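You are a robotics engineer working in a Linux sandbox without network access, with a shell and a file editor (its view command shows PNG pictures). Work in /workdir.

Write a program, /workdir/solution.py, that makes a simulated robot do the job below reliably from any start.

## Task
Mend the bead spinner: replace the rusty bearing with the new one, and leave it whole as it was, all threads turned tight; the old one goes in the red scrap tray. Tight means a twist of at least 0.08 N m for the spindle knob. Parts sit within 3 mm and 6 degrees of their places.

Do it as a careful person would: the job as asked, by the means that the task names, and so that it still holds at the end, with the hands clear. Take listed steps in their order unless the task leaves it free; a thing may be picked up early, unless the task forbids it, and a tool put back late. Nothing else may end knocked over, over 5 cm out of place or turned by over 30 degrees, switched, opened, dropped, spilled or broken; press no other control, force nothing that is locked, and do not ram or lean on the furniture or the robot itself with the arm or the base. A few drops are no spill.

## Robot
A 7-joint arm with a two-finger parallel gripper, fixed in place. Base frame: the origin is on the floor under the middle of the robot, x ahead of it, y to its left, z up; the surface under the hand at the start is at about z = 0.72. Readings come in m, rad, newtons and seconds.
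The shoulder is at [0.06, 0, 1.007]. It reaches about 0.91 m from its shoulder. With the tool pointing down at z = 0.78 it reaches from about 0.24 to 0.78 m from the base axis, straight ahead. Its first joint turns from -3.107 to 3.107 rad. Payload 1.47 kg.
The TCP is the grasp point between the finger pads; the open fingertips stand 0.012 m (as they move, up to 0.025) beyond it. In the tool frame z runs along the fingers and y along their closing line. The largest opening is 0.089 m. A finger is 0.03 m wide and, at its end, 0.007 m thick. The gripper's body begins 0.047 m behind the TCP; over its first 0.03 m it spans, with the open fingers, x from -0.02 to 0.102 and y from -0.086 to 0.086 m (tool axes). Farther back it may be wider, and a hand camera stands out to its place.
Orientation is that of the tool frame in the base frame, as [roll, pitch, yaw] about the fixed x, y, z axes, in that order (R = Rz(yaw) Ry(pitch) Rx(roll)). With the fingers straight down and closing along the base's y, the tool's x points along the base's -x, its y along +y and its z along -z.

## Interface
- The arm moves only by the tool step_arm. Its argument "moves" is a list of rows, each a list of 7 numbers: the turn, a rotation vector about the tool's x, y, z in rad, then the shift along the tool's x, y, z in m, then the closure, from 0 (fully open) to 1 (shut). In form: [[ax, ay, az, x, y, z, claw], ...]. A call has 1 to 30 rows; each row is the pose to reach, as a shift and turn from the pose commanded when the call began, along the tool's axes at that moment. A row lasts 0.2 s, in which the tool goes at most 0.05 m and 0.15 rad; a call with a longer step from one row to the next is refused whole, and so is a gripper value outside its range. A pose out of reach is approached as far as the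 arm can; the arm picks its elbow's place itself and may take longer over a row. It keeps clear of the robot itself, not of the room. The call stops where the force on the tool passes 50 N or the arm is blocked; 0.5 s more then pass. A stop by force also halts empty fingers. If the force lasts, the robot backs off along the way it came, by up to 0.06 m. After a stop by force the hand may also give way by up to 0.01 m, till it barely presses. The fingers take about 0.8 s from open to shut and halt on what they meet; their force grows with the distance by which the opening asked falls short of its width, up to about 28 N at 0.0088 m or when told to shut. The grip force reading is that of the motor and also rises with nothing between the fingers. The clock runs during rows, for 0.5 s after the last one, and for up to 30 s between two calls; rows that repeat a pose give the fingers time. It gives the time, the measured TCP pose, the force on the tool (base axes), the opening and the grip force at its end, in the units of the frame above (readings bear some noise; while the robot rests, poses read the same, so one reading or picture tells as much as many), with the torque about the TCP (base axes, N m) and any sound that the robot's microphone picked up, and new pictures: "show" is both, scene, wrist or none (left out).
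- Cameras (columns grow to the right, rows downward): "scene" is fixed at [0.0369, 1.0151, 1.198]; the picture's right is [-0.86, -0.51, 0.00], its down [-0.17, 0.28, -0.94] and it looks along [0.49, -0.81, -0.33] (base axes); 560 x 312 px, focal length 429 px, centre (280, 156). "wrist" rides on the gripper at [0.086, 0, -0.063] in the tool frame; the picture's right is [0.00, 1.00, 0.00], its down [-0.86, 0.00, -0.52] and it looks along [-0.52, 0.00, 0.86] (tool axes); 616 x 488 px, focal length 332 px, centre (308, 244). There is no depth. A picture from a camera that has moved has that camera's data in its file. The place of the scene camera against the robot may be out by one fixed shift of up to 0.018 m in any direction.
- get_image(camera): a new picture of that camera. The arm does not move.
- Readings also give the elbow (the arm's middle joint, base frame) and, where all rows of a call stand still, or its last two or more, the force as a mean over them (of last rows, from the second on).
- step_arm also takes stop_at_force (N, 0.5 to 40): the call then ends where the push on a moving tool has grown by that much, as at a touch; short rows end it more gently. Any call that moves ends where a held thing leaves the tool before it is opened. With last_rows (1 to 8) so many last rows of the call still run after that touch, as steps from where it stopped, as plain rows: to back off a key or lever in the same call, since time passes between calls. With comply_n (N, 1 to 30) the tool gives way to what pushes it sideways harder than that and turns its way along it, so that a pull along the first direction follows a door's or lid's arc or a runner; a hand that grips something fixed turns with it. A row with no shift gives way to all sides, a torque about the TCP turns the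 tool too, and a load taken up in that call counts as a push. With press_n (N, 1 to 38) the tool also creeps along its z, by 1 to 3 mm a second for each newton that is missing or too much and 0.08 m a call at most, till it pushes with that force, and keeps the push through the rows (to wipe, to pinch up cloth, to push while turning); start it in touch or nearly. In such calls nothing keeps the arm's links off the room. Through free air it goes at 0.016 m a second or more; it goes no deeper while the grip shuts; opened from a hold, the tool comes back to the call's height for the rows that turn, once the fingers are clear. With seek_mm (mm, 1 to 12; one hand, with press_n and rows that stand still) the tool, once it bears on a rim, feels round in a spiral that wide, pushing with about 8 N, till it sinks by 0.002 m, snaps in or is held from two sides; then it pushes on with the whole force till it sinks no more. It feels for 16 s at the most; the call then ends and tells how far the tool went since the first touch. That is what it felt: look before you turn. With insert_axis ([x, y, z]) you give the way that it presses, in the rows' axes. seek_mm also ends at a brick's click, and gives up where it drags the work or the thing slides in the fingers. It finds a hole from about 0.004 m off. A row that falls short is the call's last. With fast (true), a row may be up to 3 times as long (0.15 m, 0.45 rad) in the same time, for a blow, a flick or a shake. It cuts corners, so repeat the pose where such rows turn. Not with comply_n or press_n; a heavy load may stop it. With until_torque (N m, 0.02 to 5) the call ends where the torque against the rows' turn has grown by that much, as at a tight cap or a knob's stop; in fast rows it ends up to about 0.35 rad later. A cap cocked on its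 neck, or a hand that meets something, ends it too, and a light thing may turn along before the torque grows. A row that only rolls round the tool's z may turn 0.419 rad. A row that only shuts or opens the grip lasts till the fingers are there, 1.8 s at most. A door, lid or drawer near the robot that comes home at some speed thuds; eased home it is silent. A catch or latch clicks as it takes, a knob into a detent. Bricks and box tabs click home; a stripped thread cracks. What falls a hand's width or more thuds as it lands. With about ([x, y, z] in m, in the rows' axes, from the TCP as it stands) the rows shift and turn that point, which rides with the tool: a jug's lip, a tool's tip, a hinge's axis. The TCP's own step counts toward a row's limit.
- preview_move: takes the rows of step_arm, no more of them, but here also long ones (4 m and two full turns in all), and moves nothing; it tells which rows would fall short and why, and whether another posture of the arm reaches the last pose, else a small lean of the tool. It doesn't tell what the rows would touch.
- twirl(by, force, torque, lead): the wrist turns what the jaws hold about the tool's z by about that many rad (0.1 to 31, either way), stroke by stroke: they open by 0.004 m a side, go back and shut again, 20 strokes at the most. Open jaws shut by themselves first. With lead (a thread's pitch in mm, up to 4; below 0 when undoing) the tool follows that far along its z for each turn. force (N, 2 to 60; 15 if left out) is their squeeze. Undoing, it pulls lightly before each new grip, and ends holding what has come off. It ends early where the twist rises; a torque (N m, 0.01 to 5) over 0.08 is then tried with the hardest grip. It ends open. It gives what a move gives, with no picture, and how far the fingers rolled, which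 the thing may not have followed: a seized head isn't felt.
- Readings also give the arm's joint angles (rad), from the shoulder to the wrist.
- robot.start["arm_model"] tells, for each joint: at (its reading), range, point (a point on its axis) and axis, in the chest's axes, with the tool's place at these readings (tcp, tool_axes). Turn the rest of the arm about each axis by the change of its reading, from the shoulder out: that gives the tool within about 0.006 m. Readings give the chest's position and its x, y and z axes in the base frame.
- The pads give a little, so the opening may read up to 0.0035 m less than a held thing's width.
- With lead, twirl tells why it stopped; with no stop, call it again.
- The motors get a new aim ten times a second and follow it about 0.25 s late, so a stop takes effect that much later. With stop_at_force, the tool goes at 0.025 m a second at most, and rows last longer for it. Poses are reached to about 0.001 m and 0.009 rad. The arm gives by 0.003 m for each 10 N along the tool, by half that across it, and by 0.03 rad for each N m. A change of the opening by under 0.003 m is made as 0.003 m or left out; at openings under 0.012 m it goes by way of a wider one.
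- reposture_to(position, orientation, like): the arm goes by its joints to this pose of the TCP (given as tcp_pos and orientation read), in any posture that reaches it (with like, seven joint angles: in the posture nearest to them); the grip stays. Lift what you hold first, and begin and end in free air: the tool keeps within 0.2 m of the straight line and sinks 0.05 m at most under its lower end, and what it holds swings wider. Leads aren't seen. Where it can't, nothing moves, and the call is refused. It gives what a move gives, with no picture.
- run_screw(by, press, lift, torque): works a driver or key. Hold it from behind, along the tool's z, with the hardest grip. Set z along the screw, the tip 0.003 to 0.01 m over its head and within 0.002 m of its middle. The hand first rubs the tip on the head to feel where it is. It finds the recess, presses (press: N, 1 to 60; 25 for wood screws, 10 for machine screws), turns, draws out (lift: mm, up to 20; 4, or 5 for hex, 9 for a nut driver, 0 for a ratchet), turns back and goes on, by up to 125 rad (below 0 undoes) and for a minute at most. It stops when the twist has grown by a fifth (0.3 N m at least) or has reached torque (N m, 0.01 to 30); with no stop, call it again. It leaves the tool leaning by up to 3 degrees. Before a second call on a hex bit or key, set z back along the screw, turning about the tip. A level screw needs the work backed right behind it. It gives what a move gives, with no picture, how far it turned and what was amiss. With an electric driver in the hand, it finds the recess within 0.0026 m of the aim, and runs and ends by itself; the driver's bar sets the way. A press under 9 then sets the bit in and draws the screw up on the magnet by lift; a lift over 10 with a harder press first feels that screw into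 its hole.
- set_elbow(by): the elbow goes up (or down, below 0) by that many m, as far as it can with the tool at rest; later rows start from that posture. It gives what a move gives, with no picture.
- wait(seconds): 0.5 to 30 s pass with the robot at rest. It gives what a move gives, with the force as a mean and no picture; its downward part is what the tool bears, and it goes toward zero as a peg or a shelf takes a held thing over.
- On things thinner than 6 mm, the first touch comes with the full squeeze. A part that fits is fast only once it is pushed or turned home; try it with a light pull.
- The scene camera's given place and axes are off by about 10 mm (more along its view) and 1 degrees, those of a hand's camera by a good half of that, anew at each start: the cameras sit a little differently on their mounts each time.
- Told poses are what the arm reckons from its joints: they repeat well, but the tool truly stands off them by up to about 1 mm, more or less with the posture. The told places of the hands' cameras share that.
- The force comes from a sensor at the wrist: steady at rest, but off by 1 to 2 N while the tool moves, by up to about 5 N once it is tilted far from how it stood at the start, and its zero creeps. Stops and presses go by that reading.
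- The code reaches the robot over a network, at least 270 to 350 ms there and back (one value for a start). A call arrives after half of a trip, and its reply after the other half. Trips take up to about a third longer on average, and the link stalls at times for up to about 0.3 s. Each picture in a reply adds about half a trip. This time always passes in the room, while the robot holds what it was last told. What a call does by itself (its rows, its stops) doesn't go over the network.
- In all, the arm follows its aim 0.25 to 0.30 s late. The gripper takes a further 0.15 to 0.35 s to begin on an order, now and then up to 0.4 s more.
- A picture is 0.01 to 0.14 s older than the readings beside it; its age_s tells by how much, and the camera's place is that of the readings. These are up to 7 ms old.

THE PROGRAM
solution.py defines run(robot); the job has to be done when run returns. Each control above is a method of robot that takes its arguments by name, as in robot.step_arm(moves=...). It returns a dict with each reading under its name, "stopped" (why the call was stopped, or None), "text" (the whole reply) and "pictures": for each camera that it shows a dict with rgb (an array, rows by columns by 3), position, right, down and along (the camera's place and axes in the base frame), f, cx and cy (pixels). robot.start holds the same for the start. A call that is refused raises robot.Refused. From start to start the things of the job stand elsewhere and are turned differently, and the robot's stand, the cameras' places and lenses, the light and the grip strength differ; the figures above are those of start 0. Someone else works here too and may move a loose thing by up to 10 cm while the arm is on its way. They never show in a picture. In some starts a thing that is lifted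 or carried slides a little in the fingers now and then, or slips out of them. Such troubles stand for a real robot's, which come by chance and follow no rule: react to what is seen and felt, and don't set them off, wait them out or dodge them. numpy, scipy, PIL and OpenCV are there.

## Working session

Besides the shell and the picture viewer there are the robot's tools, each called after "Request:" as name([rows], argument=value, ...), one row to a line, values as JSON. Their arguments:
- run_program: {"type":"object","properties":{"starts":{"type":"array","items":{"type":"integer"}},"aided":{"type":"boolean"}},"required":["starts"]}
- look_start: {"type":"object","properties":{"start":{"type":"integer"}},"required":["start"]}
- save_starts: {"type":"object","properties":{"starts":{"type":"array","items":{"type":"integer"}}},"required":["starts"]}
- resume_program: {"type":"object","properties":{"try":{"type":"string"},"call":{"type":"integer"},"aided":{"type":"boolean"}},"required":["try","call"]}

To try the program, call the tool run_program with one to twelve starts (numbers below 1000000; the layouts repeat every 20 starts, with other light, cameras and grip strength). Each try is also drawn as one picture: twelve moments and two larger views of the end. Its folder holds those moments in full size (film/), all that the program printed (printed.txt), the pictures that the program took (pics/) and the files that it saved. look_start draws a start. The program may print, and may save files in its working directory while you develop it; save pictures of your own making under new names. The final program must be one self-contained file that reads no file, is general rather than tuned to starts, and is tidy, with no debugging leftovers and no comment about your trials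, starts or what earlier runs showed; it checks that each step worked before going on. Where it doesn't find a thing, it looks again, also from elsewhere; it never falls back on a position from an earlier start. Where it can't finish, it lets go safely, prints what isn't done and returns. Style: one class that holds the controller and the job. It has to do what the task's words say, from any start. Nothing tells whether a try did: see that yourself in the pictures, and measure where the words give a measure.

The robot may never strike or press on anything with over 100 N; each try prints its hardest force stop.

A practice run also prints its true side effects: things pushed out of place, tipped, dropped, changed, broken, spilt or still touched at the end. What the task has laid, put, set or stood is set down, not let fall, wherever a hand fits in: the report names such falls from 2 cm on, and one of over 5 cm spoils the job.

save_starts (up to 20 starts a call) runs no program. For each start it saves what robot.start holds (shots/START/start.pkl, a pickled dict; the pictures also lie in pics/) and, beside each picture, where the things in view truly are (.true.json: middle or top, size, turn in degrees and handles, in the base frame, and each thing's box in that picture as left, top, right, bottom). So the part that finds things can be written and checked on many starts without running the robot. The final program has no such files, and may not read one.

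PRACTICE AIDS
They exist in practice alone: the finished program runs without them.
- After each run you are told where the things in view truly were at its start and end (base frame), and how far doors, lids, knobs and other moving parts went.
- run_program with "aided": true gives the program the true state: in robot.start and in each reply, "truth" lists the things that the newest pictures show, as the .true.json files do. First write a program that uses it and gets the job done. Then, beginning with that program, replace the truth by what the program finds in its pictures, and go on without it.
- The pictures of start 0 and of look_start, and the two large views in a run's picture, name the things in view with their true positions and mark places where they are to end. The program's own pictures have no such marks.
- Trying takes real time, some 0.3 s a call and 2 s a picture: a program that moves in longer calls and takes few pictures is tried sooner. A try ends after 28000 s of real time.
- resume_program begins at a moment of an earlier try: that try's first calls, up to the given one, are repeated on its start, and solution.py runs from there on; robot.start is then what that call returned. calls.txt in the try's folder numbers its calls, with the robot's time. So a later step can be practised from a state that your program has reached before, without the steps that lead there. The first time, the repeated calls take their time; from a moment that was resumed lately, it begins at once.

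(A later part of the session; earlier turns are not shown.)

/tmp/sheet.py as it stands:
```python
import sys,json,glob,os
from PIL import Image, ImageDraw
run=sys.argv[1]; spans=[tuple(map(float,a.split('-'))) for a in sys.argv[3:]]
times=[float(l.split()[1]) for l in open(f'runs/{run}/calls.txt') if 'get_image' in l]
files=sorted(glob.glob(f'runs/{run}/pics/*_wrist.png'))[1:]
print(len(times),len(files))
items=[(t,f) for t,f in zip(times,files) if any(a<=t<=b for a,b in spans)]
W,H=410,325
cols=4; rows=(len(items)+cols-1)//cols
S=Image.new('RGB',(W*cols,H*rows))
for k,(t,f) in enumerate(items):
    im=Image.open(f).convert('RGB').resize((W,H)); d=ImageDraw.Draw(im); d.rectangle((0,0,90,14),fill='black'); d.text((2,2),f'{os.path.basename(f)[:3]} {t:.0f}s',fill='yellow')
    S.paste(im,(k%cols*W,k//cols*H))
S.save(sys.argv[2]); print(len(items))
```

View /tmp/s70.png

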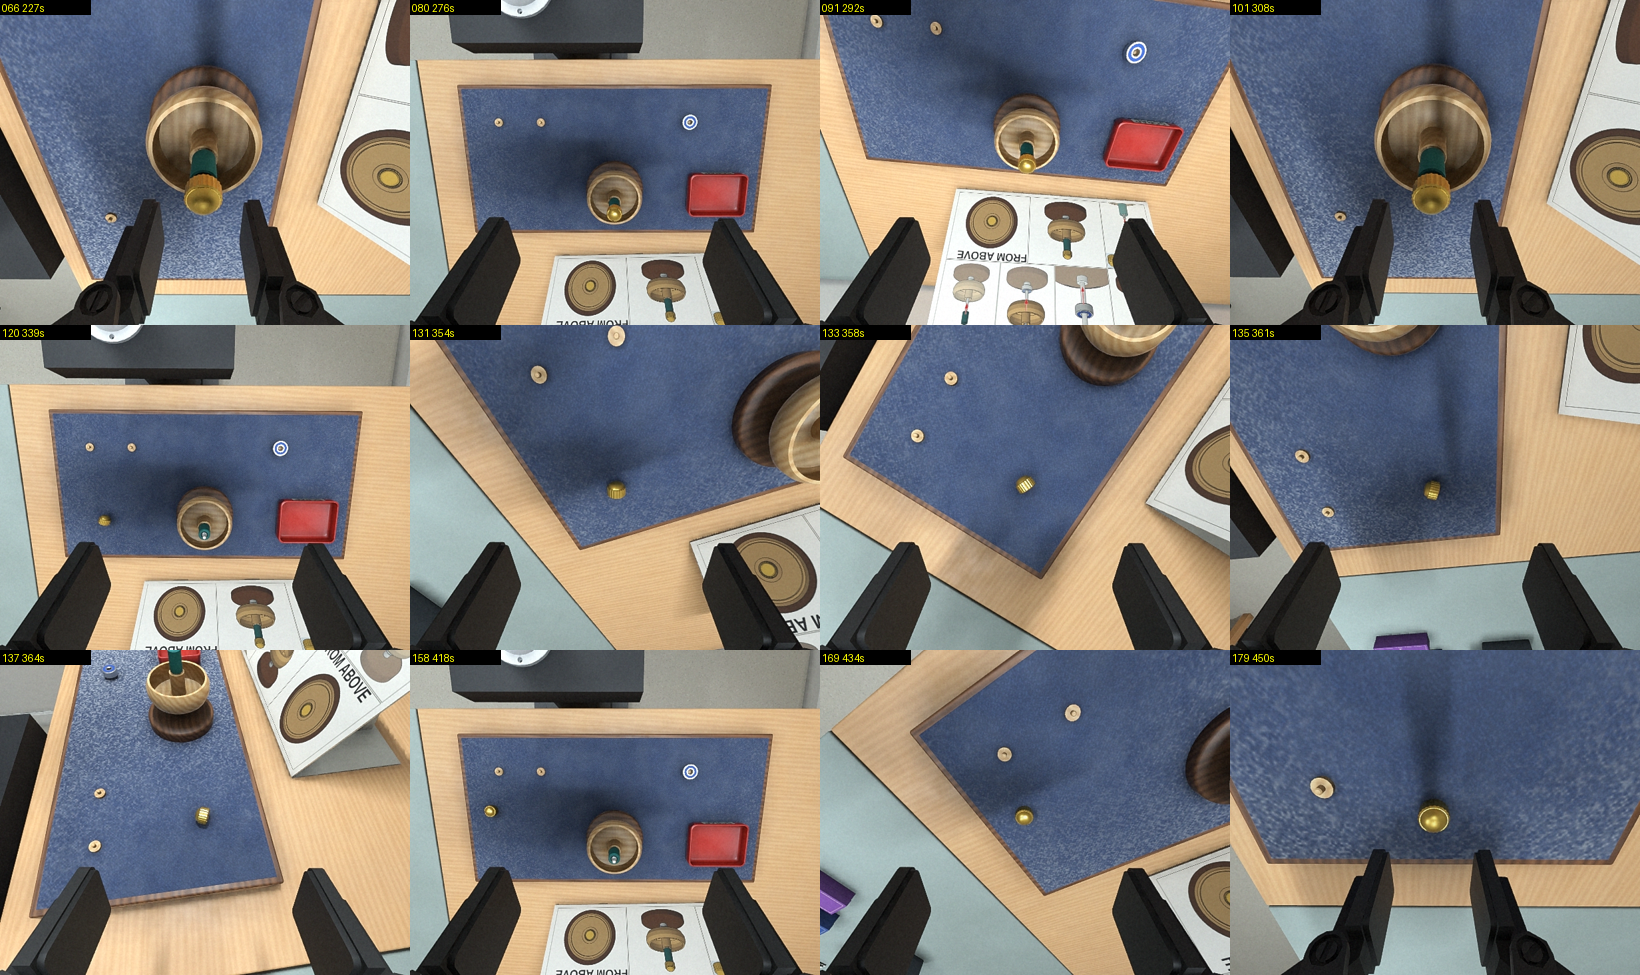

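View /tmp/s71.png

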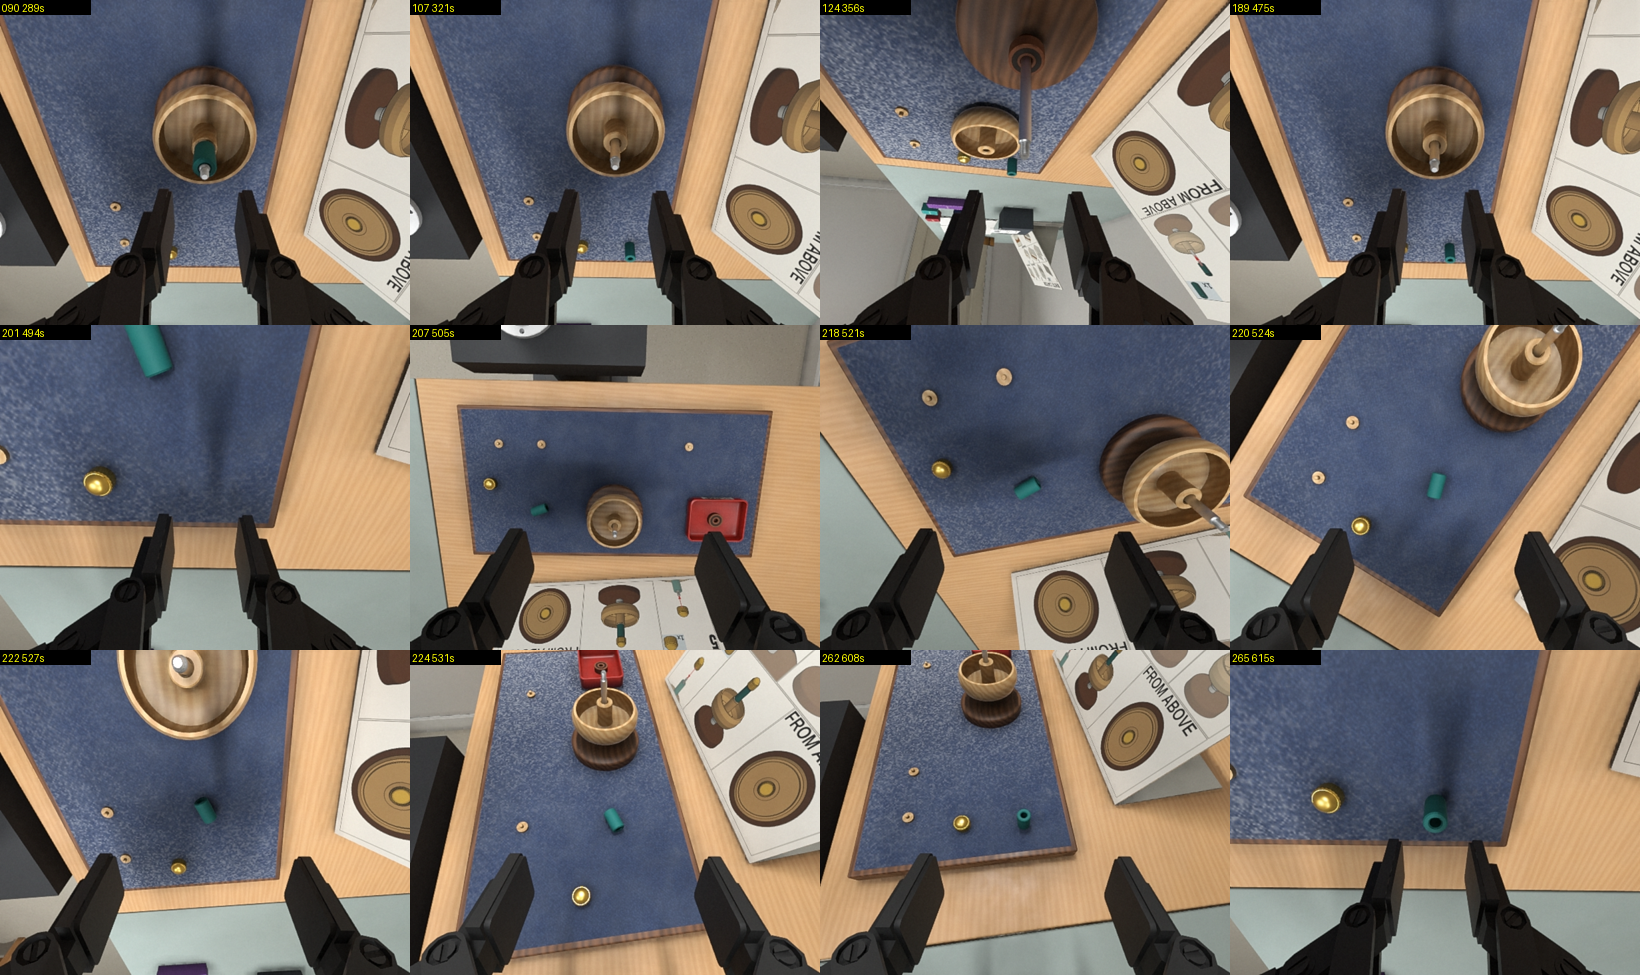

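View /tmp/s78.png

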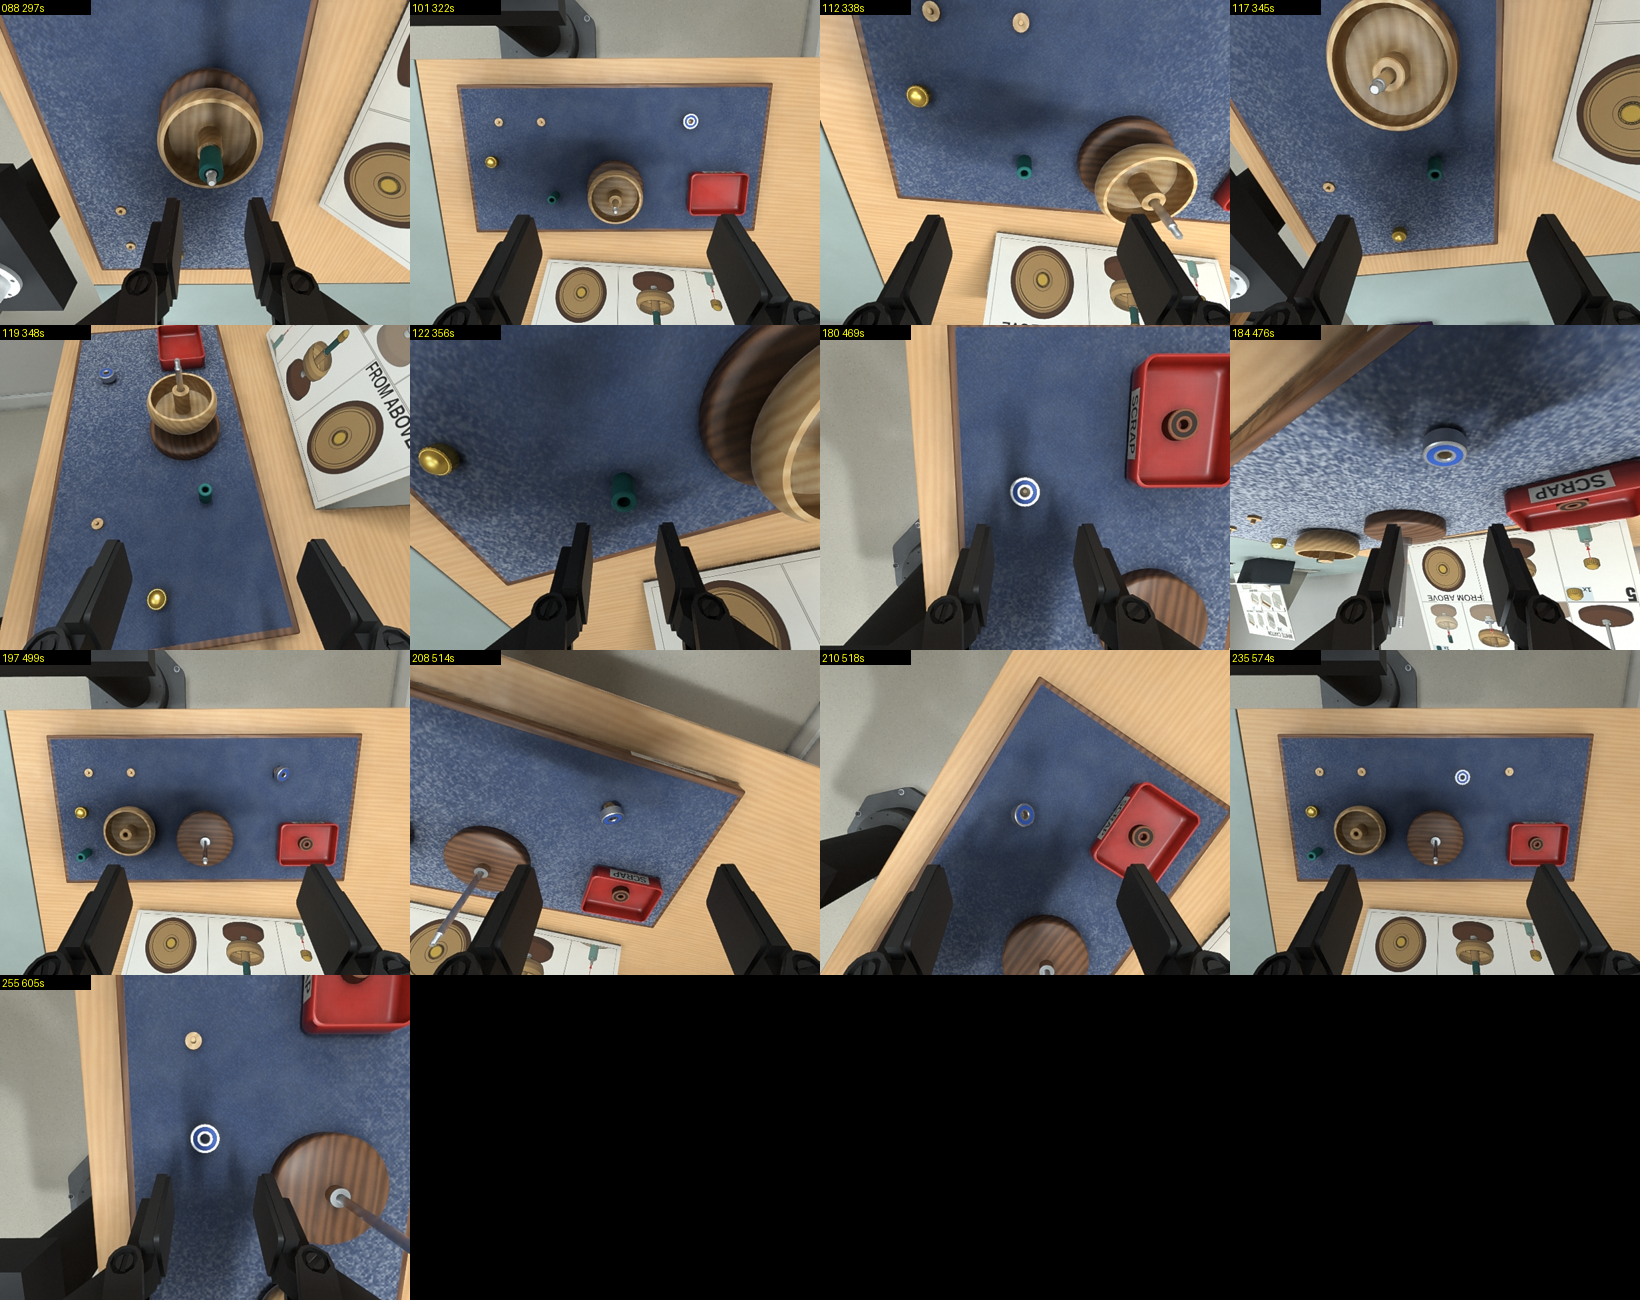

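```bash
cd /workdir; python3 /tmp/sheet.py 024_start71 /tmp/s71b.png 475-505; awk '$2>470 && $2<506' runs/024_start71/calls.txt; awk '$2>440 && $2<505' runs/024_start68/calls.txt | tail -22; cat dbg.py | head -80
```

```text
55 55
4
161 471.0 s step_arm
162 472.5 s step_arm
163 474.9 s step_arm
164 475.3 s get_image
165 478.4 s step_arm
166 480.4 s step_arm
167 480.8 s get_image
168 482.2 s step_arm
169 485.7 s step_arm
170 487.3 s step_arm
171 489.0 s step_arm
172 490.7 s step_arm
173 492.3 s step_arm
174 493.6 s step_arm
175 493.9 s get_image
176 495.8 s step_arm
177 498.0 s step_arm
178 500.1 s step_arm
179 502.4 s reposture_to
180 504.6 s step_arm
181 504.9 s get_image
154 464.3 s step_arm
155 466.3 s step_arm
156 467.5 s step_arm
157 467.8 s get_image
158 469.7 s step_arm
159 475.3 s step_arm
160 477.2 s step_arm
161 478.7 s step_arm
162 481.1 s step_arm
163 481.4 s get_image
164 484.4 s step_arm
165 486.5 s step_arm
166 486.8 s get_image
167 488.2 s step_arm
168 491.6 s step_arm
169 493.3 s step_arm
170 494.9 s step_arm
171 496.9 s step_arm
172 499.2 s step_arm
173 502.0 s step_arm
174 503.2 s step_arm
175 503.5 s get_image


# ---------------------------------------------------------------- practice logging
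import pickle, time, traceback
np.set_printoptions(precision=4, suppress=True, linewidth=200)
TRUE = {'knob': 'spindle knob', 'sleeve': 'twirl grip', 'bowl': 'spinner bowl', 'old bearing': 'rusty bearing',
        'new bearing': 'new bearing', 'foot': 'spinner foot', 'tray': 'red scrap tray'}
HALF = {'knob': .0085, 'sleeve': .015, 'bowl': .021, 'old bearing': .0055, 'new bearing': .0055, 'foot': .062, 'tray': .012}
class Dbg(SpinnerJob):
    def __init__(s, robot):
        s.log = []; s.T = {}; s.ncall = 0; s.ctx = []; s.fresh = set(); s.rel = None; s.count = {}; s.printed = 0
        super().__init__(robot)
    def p(s, *a):
        line = '%6.1f #%d ' % (s.reply['time_s'], s.ncall) + ' ' * len(s.ctx) + ' '.join(map(str, a))
        with open('full.txt', 'a') as f: f.write(line + '\n')
        if a and a[0] == 'X' and (s.printed < 16 or a[1] == 'END'): s.printed += 1; print('%d ' % s.reply['time_s'] + ' '.join(map(str, a[1:])), flush=True)
    def truths(s, reply):
        s.fresh = set()
        for o in reply.get('truth') or []:
            for k, n in TRUE.items():
                if o['name'] == n and 'centre' in o:
                    c = np.array(o['centre']); old = s.T.get(k)
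                    if old is not None and k != s.held and np.linalg.norm(c - old[0]) > .0025: s.p('!! TRUE', k, 'moved', old[0], '->', c, 'tilt', o.get('tilt'), 'yaw', o.get('yaw'))
                    s.T[k] = (c, o.get('tilt'), o.get('yaw')); s.fresh.add(k)
        if s.held in s.fresh:
            c, tilt, yaw = s.T[s.held]; rel = s.rot.T @ (c - HALF[s.held] * UP - s.pos) - s.hold
            if s.rel is None or np.linalg.norm(rel - s.rel[0]) > .0025 or abs(tilt - s.rel[1]) > 3:
                s.p('HOLD' if s.rel is None else '!! HOLD', s.held, 'true-believed', (rel * 1000).round(1), 'tilt', tilt, 'z', c[2], 'w', s.width); s.rel = (rel, tilt)
        if not s.held: s.rel = None
    def note(s, reply):
        super().note(reply); s.ncall += 1; s.truths(reply)
        snd = [l for l in reply.get('text', '').split('\n') if 'sound' in l or 'heard' in l]
        if snd: s.p('!! SOUND', snd)
        if s.stopped: s.p('stop', s.stopped[:90], 'z', s.pos[2].round(4), 'F', reply['ft_force'])
        if 'fingers rolled' in reply: s.p('rolled', reply['fingers rolled'], 'z', s.pos[2], 'w', s.width, 'T', reply['torque'])
    def look(s):
        d = s.robot.get_image(camera='wrist'); s.ncall += 1; s.truths(d); pic = d['pictures']['wrist']
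        s.log.append(dict(name='/'.join(s.ctx[-2:]), pic=pic, p=s.pos, R=s.rot, w=s.width, T=dict(s.T), held=s.held, hold=s.hold, stack=list(s.stack), tray_axes=s.tray_axes,
                          places=dict(s.places), eye=s.eye, gaze=s.gaze, level=s.level, q=s.reply['joint angles'], t=s.reply['time_s'], pegs=list(s.pegs), mat=s.mat and vars(s.mat)))
        return s.develop(pic)
    def detect(s, view, name, centre, span):
        t = time.process_time(); r = super().detect(view, name, centre, span)
        s.p('pic', len(s.log) - 1, 'detect', name, span, r, '' if r is None or name not in s.T else 'err %s' % ((r - s.T[name][0] + HALF[name] * UP) * 1000).round(1), 'cpu %.1f' % (time.process_time() - t), 'q', np.round(s.reply['joint angles'], 1))
        return r
    def posture(s, views, name, near):
        f = super().posture(views, name, near); T = s.T.get(name)
        if not f:
            s.p('X', 'pic', len(s.log) - 1, 'nofit', '' if T is None else 'off %.0f t%s' % (1000 * np.linalg.norm((near - T[0])[:2]), T[1])); return f
        c = f.origin + f.axes[:, 2] * HALF[name]
        s.p('X', 'pic', len(s.log) - 1, 'seen', ((c - s.places['foot']) * 1000).round().astype(int), 't%.0f' % np.degrees(f.tilt), 's%.2f' % f.score,
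            '' if T is None else 'err %.0f t%s' % (1000 * np.linalg.norm(c - T[0]), T[1]))
        return f
    def fit_upright(s, view, name, near, reach):
        f = super().fit_upright(view, name, near, reach)
        if s.ctx[-1:] == ['confirm ' + name]: s.p('X' if f.score < .7 else '', 'confirm', name, 's%.2f' % f.score, ((f.origin - near) * 1000).round())
        return f
    def write_off(s, name):
        import sys
        s.p('X', sys.exc_info()[1]); super().write_off(name)
    def comes_free(s, tare):
        r = super().comes_free(tare); s.p('comes_free', r, tare, s.reply['ft_force'], s.pos[2]); return r
    def press(s, rows, **g):
        a = s.pos; super().press(rows, **g); s.p('press', g, ((s.pos - a) * 1000).round(1), s.reply['ft_force'])
def _wrap(n):
    base = getattr(Dbg, n)
    def f(s, *a, **k):
        lab = n + ''.join(' ' + x for x in a if isinstance(x, str)); s.p('>', lab); s.ctx.append(lab); s.count[n] = s.count.get(n, 0) + 1
        try: r = base(s, *a, **k)
        finally: s.ctx.pop()
        if isinstance(r, (bool, np.bool_)) and not r: s.p('X', lab, r, 'w', s.width, *(['T', s.reply['torque'][2], 'undone %.1f' % s.undone] if n == 'tighten' else []))
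        if n == 'touch_mat': s.p('felt', r, 'seen', a[0][2])
        if n == 'calibrate': s.p('eye', s.eye, 'level', s.level, 'pegs', np.ravel(s.pegs))
        return r
    setattr(Dbg, n, f)
for _n in 'find_board calibrate search draw_off pick_up park discard slide_on screw_on start_thread over_tip tighten clamp touch_mat recover retrieve lower press confirm fish_out'.split(): _wrap(_n)
Job = Dbg
def run(robot):
    j = Job(robot)
    try: j.run()
    except Exception: print(traceback.format_exc()[-700:])
```

View /tmp/s71b.png

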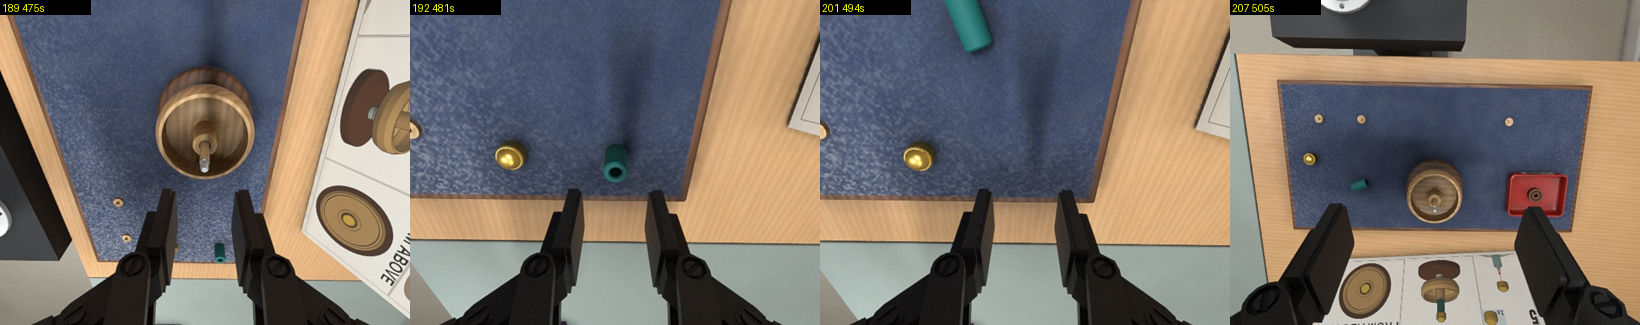

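Request:
run_program(starts=[80,81,82,83,84,85,86,87,88,89,90,91])

```text
start 80: the program ran to its end; ended at 758 s after 243 calls; force stops 0; side effects: none; picture: runs/025_start80/film.png
truly, at the start (base frame, m): new bearing middle [0.355, 0.404, 0.753], turned -90.0 degrees; spinner bowl middle [0.485, 0.264, 0.806], turned -90.0 degrees; twirl grip middle [0.485, 0.264, 0.842], turned -90.0 degrees; spindle knob middle [0.485, 0.264, 0.867], turned -90.0 degrees; red scrap tray top [0.495, 0.464, 0.748], turned 90.0 degrees; bead spinner project board middle [0.435, 0.264, 0.737], turned -90.0 degrees; spinner foot middle [0.485, 0.264, 0.806], turned -90.0 degrees; red scrap tray middle [0.495, 0.464, 0.756], turned -90.0 degrees
truly, at the end (base frame, m): spinner bowl middle [0.485, 0.264, 0.806], turned -85.0 degrees; twirl grip middle [0.485, 0.264, 0.842], turned -91.0 degrees; spindle knob middle [0.485, 0.264, 0.867], turned -88.0 degrees; rusty bearing middle [0.496, 0.464, 0.753], turned -87.0 degrees; red scrap tray top [0.495, 0.464, 0.748], turned 90.0 degrees; spinner foot middle [0.485, 0.264, 0.806], turned -90.0 degrees; bead spinner project board middle [0.435, 0.264, 0.737], turned -90.0 degrees; red scrap tray middle [0.495, 0.464, 0.756], turned -90.0 degrees; bead spinner leaflet middle [0.777, 0.334, 0.853], turned -105.0 degrees
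The spinner is mended.

start 81: the program ran to its end; ended at 738 s after 240 calls; force stops 0; side effects: none; picture: runs/025_start81/film.png
truly, at the start (base frame, m): new bearing middle [0.305, 0.304, 0.753], turned -90.0 degrees; spinner bowl middle [0.435, 0.164, 0.806], turned -90.0 degrees; twirl grip middle [0.435, 0.164, 0.842], turned -90.0 degrees; spindle knob middle [0.435, 0.164, 0.867], turned -90.0 degrees; red scrap tray top [0.445, 0.364, 0.748], turned 90.0 degrees; red scrap tray middle [0.445, 0.364, 0.756], turned -90.0 degrees; spinner foot middle [0.435, 0.164, 0.806], turned -90.0 degrees; bead spinner project board middle [0.385, 0.164, 0.737], turned -90.0 degrees
truly, at the end (base frame, m): spinner bowl middle [0.435, 0.164, 0.806], turned -85.0 degrees; twirl grip middle [0.435, 0.164, 0.842], turned -90.0 degrees; spindle knob middle [0.435, 0.164, 0.867], turned -93.0 degrees; rusty bearing middle [0.446, 0.364, 0.753], turned -58.0 degrees; red scrap tray top [0.445, 0.364, 0.748], turned 90.0 degrees; spinner foot middle [0.435, 0.164, 0.806], turned -90.0 degrees; bead spinner project board middle [0.385, 0.164, 0.737], turned -90.0 degrees; red scrap tray middle [0.445, 0.364, 0.756], turned -90.0 degrees; bead spinner leaflet middle [0.707, 0.212, 0.853], turned -89.0 degrees
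The spinner is mended.

start 82: the program ran to its end; ended at 722 s after 240 calls; force stops 0; side effects: none; picture: runs/025_start82/film.png
truly, at the start (base frame, m): new bearing middle [0.355, 0.454, 0.753], turned -90.0 degrees; spinner bowl middle [0.485, 0.314, 0.806], turned -90.0 degrees; twirl grip middle [0.485, 0.314, 0.842], turned -90.0 degrees; spindle knob middle [0.485, 0.314, 0.867], turned -90.0 degrees; red scrap tray top [0.495, 0.514, 0.748], turned 90.0 degrees; spinner foot middle [0.485, 0.314, 0.806], turned -90.0 degrees; bead spinner project board middle [0.435, 0.314, 0.737], turned -90.0 degrees
truly, at the end (base frame, m): spinner bowl middle [0.485, 0.314, 0.806], turned -90.0 degrees; twirl grip middle [0.485, 0.314, 0.842], turned -90.0 degrees; spindle knob middle [0.485, 0.314, 0.867], turned 133.0 degrees; rusty bearing middle [0.495, 0.514, 0.753], turned -77.0 degrees; red scrap tray top [0.495, 0.514, 0.748], turned 90.0 degrees; spinner foot middle [0.485, 0.314, 0.806], turned -90.0 degrees; bead spinner project board middle [0.435, 0.314, 0.737], turned -90.0 degrees; red scrap tray middle [0.495, 0.514, 0.756], turned -90.0 degrees; bead spinner leaflet middle [0.757, 0.359, 0.853], turned -102.0 degrees
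The spinner is mended.

start 83: the program ran to its end; ended at 727 s after 246 calls; force stops 0; side effects: none; picture: runs/025_start83/film.png
truly, at the start (base frame, m): new bearing middle [0.405, 0.354, 0.753], turned -90.0 degrees; spinner bowl middle [0.535, 0.214, 0.806], turned -90.0 degrees; twirl grip middle [0.535, 0.214, 0.842], turned -90.0 degrees; spindle knob middle [0.535, 0.214, 0.867], turned -90.0 degrees; red scrap tray top [0.545, 0.414, 0.748], turned 90.0 degrees; red scrap tray middle [0.545, 0.414, 0.756], turned -90.0 degrees
truly, at the end (base frame, m): spinner bowl middle [0.534, 0.214, 0.806], turned -91.0 degrees; twirl grip middle [0.534, 0.214, 0.842], turned -90.0 degrees; spindle knob middle [0.535, 0.214, 0.867], turned -80.0 degrees; rusty bearing middle [0.545, 0.414, 0.753], turned -62.0 degrees; red scrap tray top [0.545, 0.414, 0.748], turned 90.0 degrees; spinner foot middle [0.535, 0.214, 0.806], turned -90.0 degrees; bead spinner project board middle [0.485, 0.214, 0.737], turned -90.0 degrees; red scrap tray middle [0.545, 0.414, 0.756], turned -90.0 degrees; bead spinner leaflet middle [0.808, 0.225, 0.853], turned -99.0 degrees
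The spinner is mended.

start 84: the program ran to its end; ended at 761 s after 245 calls; force stops 0; side effects: none; picture: runs/025_start84/film.png
truly, at the start (base frame, m): new bearing middle [0.355, 0.354, 0.753], turned -90.0 degrees; spinner bowl middle [0.485, 0.214, 0.806], turned -90.0 degrees; twirl grip middle [0.485, 0.214, 0.842], turned -90.0 degrees; spindle knob middle [0.485, 0.214, 0.867], turned -90.0 degrees; red scrap tray top [0.495, 0.414, 0.748], turned 90.0 degrees; spinner foot middle [0.485, 0.214, 0.806], turned -90.0 degrees; bead spinner project board middle [0.435, 0.214, 0.737], turned -90.0 degrees
truly, at the end (base frame, m): spinner bowl middle [0.484, 0.214, 0.806], turned -89.0 degrees; twirl grip middle [0.484, 0.214, 0.842], turned -90.0 degrees; spindle knob middle [0.484, 0.214, 0.867], turned -89.0 degrees; rusty bearing middle [0.494, 0.415, 0.753], turned -60.0 degrees; red scrap tray top [0.495, 0.414, 0.748], turned 90.0 degrees; spinner foot middle [0.484, 0.214, 0.806], turned -89.0 degrees; bead spinner project board middle [0.435, 0.214, 0.737], turned -90.0 degrees; red scrap tray middle [0.495, 0.414, 0.756], turned -90.0 degrees; bead spinner leaflet middle [0.726, 0.315, 0.853], turned -87.0 degrees
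The spinner is mended.

start 85: the program ran to its end; ended at 745 s after 237 calls; force stops 0; side effects: none; picture: runs/025_start85/film.png
truly, at the start (base frame, m): new bearing middle [0.355, 0.354, 0.753], turned -90.0 degrees; spinner bowl middle [0.485, 0.214, 0.806], turned -90.0 degrees; twirl grip middle [0.485, 0.214, 0.842], turned -90.0 degrees; spindle knob middle [0.485, 0.214, 0.867], turned -90.0 degrees; red scrap tray top [0.495, 0.414, 0.748], turned 90.0 degrees; spinner foot middle [0.485, 0.214, 0.806], turned -90.0 degrees; bead spinner project board middle [0.435, 0.214, 0.737], turned -90.0 degrees; red scrap tray middle [0.495, 0.414, 0.756], turned -90.0 degrees
truly, at the end (base frame, m): spinner bowl middle [0.485, 0.213, 0.806], turned -91.0 degrees; twirl grip middle [0.485, 0.213, 0.842], turned -90.0 degrees; spindle knob middle [0.485, 0.213, 0.867], turned -94.0 degrees; rusty bearing middle [0.496, 0.415, 0.753], turned -60.0 degrees; red scrap tray top [0.495, 0.414, 0.748], turned 90.0 degrees; spinner foot middle [0.485, 0.213, 0.806], turned -91.0 degrees; bead spinner project board middle [0.435, 0.214, 0.737], turned -90.0 degrees; bead spinner leaflet middle [0.74, 0.184, 0.853], turned -99.0 degrees; red scrap tray middle [0.495, 0.414, 0.756], turned -90.0 degrees
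The spinner is mended.

start 86: the program ran to its end; ended at 1190 s after 445 calls; force stops 0; side effects: none; picture: runs/025_start86/film.png
truly, at the start (base frame, m): new bearing middle [0.355, 0.404, 0.753], turned -90.0 degrees; spinner bowl middle [0.485, 0.264, 0.806], turned -90.0 degrees; twirl grip middle [0.485, 0.264, 0.842], turned -90.0 degrees; spindle knob middle [0.485, 0.264, 0.867], turned -90.0 degrees; red scrap tray top [0.495, 0.464, 0.748], turned 90.0 degrees; spinner foot middle [0.485, 0.264, 0.806], turned -90.0 degrees; bead spinner project board middle [0.435, 0.264, 0.737], turned -90.0 degrees
truly, at the end (base frame, m): spinner bowl middle [0.485, 0.264, 0.806], turned -90.0 degrees; twirl grip middle [0.485, 0.264, 0.842], turned 123.0 degrees; spindle knob middle [0.485, 0.264, 0.867], turned -72.0 degrees; rusty bearing middle [0.497, 0.464, 0.753], turned -76.0 degrees; red scrap tray top [0.495, 0.464, 0.748], turned 90.0 degrees; spinner foot middle [0.485, 0.264, 0.806], turned -90.0 degrees; bead spinner project board middle [0.435, 0.264, 0.737], turned -90.0 degrees; bead spinner leaflet middle [0.737, 0.306, 0.853], turned -97.0 degrees; red scrap tray middle [0.495, 0.464, 0.756], turned -90.0 degrees
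The spinner is mended.

start 87: the program ran to its end; ended at 840 s after 278 calls; force stops 0; side effects: none; picture: runs/025_start87/film.png
truly, at the start (base frame, m): new bearing middle [0.355, 0.454, 0.753], turned -90.0 degrees; spinner bowl middle [0.485, 0.314, 0.806], turned -90.0 degrees; twirl grip middle [0.485, 0.314, 0.842], turned -90.0 degrees; spindle knob middle [0.485, 0.314, 0.867], turned -90.0 degrees; red scrap tray top [0.495, 0.514, 0.748], turned 90.0 degrees; bracelet box middle [0.375, -0.297, 0.733], turned -89.0 degrees
truly, at the end (base frame, m): spinner bowl middle [0.485, 0.314, 0.806], turned -90.0 degrees; twirl grip middle [0.484, 0.314, 0.842], turned -73.0 degrees; spindle knob middle [0.484, 0.314, 0.867], turned -58.0 degrees; rusty bearing middle [0.496, 0.514, 0.753], turned -77.0 degrees; red scrap tray top [0.495, 0.514, 0.748], turned 90.0 degrees; spinner foot middle [0.484, 0.314, 0.806], turned -90.0 degrees; bead spinner project board middle [0.435, 0.314, 0.737], turned -90.0 degrees; red scrap tray middle [0.495, 0.514, 0.756], turned -90.0 degrees; bead spinner leaflet middle [0.773, 0.415, 0.853], turned -96.0 degrees
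The spinner is mended.

start 88: the program ran to its end; ended at 729 s after 237 calls; force stops 0; side effects: none; picture: runs/025_start88/film.png
truly, at the start (base frame, m): new bearing middle [0.355, 0.404, 0.753], turned -90.0 degrees; spinner bowl middle [0.485, 0.264, 0.806], turned -90.0 degrees; twirl grip middle [0.485, 0.264, 0.842], turned -90.0 degrees; spindle knob middle [0.485, 0.264, 0.867], turned -90.0 degrees; red scrap tray top [0.495, 0.464, 0.748], turned 90.0 degrees; spinner foot middle [0.485, 0.264, 0.806], turned -90.0 degrees; bead spinner project board middle [0.435, 0.264, 0.737], turned -90.0 degrees; red scrap tray middle [0.495, 0.464, 0.756], turned -90.0 degrees
truly, at the end (base frame, m): spinner bowl middle [0.484, 0.262, 0.806], turned -92.0 degrees; twirl grip middle [0.484, 0.263, 0.842], turned -92.0 degrees; spindle knob middle [0.484, 0.263, 0.867], turned -72.0 degrees; rusty bearing middle [0.497, 0.464, 0.753], turned -87.0 degrees; red scrap tray top [0.495, 0.464, 0.748], turned 90.0 degrees; spinner foot middle [0.484, 0.263, 0.806], turned -92.0 degrees; bead spinner project board middle [0.435, 0.264, 0.737], turned -90.0 degrees; red scrap tray middle [0.495, 0.464, 0.756], turned -90.0 degrees; bead spinner leaflet middle [0.747, 0.261, 0.853], turned -95.0 degrees
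The spinner is mended.

start 89: the program ran to its end; ended at 751 s after 247 calls; force stops 0; side effects: none; picture: runs/025_start89/film.png
truly, at the start (base frame, m): new bearing middle [0.405, 0.404, 0.753], turned -90.0 degrees; spinner bowl middle [0.535, 0.264, 0.806], turned -90.0 degrees; twirl grip middle [0.535, 0.264, 0.842], turned -90.0 degrees; spindle knob middle [0.535, 0.264, 0.867], turned -90.0 degrees; red scrap tray top [0.545, 0.464, 0.748], turned 90.0 degrees; bead spinner project board middle [0.485, 0.264, 0.737], turned -90.0 degrees; spinner foot middle [0.535, 0.264, 0.806], turned -90.0 degrees; red scrap tray middle [0.545, 0.464, 0.756], turned -90.0 degrees
truly, at the end (base frame, m): spinner bowl middle [0.535, 0.264, 0.806], turned -90.0 degrees; twirl grip middle [0.535, 0.264, 0.842], turned -140.0 degrees; spindle knob middle [0.535, 0.264, 0.867], turned 146.0 degrees; rusty bearing middle [0.544, 0.463, 0.753], turned -48.0 degrees; red scrap tray top [0.545, 0.464, 0.748], turned 90.0 degrees; spinner foot middle [0.535, 0.264, 0.806], turned -90.0 degrees; bead spinner project board middle [0.485, 0.264, 0.737], turned -90.0 degrees; red scrap tray middle [0.545, 0.464, 0.756], turned -90.0 degrees; bead spinner leaflet middle [0.792, 0.331, 0.853], turned -89.0 degrees
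The spinner is mended.

start 90: the program ran to its end; ended at 724 s after 243 calls; force stops 0; side effects: none; picture: runs/025_start90/film.png
truly, at the start (base frame, m): new bearing middle [0.305, 0.304, 0.753], turned -90.0 degrees; spinner bowl middle [0.435, 0.164, 0.806], turned -90.0 degrees; twirl grip middle [0.435, 0.164, 0.842], turned -90.0 degrees; spindle knob middle [0.435, 0.164, 0.867], turned -90.0 degrees; red scrap tray top [0.445, 0.364, 0.748], turned 90.0 degrees; spinner foot middle [0.435, 0.164, 0.806], turned -90.0 degrees; bead spinner project board middle [0.385, 0.164, 0.737], turned -90.0 degrees; red scrap tray middle [0.445, 0.364, 0.756], turned -90.0 degrees; bead spinner leaflet middle [0.692, 0.242, 0.853], turned -89.0 degrees
truly, at the end (base frame, m): spinner bowl middle [0.434, 0.164, 0.806], turned -91.0 degrees; twirl grip middle [0.435, 0.163, 0.842], turned -91.0 degrees; spindle knob middle [0.435, 0.163, 0.867], turned -95.0 degrees; rusty bearing middle [0.444, 0.365, 0.753], turned -58.0 degrees; red scrap tray top [0.445, 0.364, 0.748], turned 90.0 degrees; spinner foot middle [0.435, 0.163, 0.806], turned -91.0 degrees; bead spinner project board middle [0.385, 0.164, 0.737], turned -90.0 degrees; red scrap tray middle [0.445, 0.364, 0.756], turned -90.0 degrees; bead spinner leaflet middle [0.692, 0.242, 0.853], turned -89.0 degrees
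The spinner is mended.

start 91: the program ran to its end; ended at 743 s after 242 calls; force stops 0; side effects: none; picture: runs/025_start91/film.png
truly, at the start (base frame, m): new bearing middle [0.305, 0.304, 0.753], turned -90.0 degrees; spinner bowl middle [0.435, 0.164, 0.806], turned -90.0 degrees; twirl grip middle [0.435, 0.164, 0.842], turned -90.0 degrees; spindle knob middle [0.435, 0.164, 0.867], turned -90.0 degrees; red scrap tray top [0.445, 0.364, 0.748], turned 90.0 degrees
truly, at the end (base frame, m): spinner bowl middle [0.435, 0.163, 0.806], turned -92.0 degrees; twirl grip middle [0.436, 0.163, 0.842], turned -91.0 degrees; spindle knob middle [0.435, 0.163, 0.867], turned -93.0 degrees; rusty bearing middle [0.446, 0.363, 0.753], turned -59.0 degrees; red scrap tray top [0.445, 0.364, 0.748], turned 90.0 degrees; spinner foot middle [0.435, 0.163, 0.806], turned -92.0 degrees; bead spinner project board middle [0.385, 0.164, 0.737], turned -90.0 degrees; red scrap tray middle [0.445, 0.364, 0.756], turned -90.0 degrees; bead spinner leaflet middle [0.698, 0.157, 0.853], turned -86.0 degrees
The spinner is mended.
```

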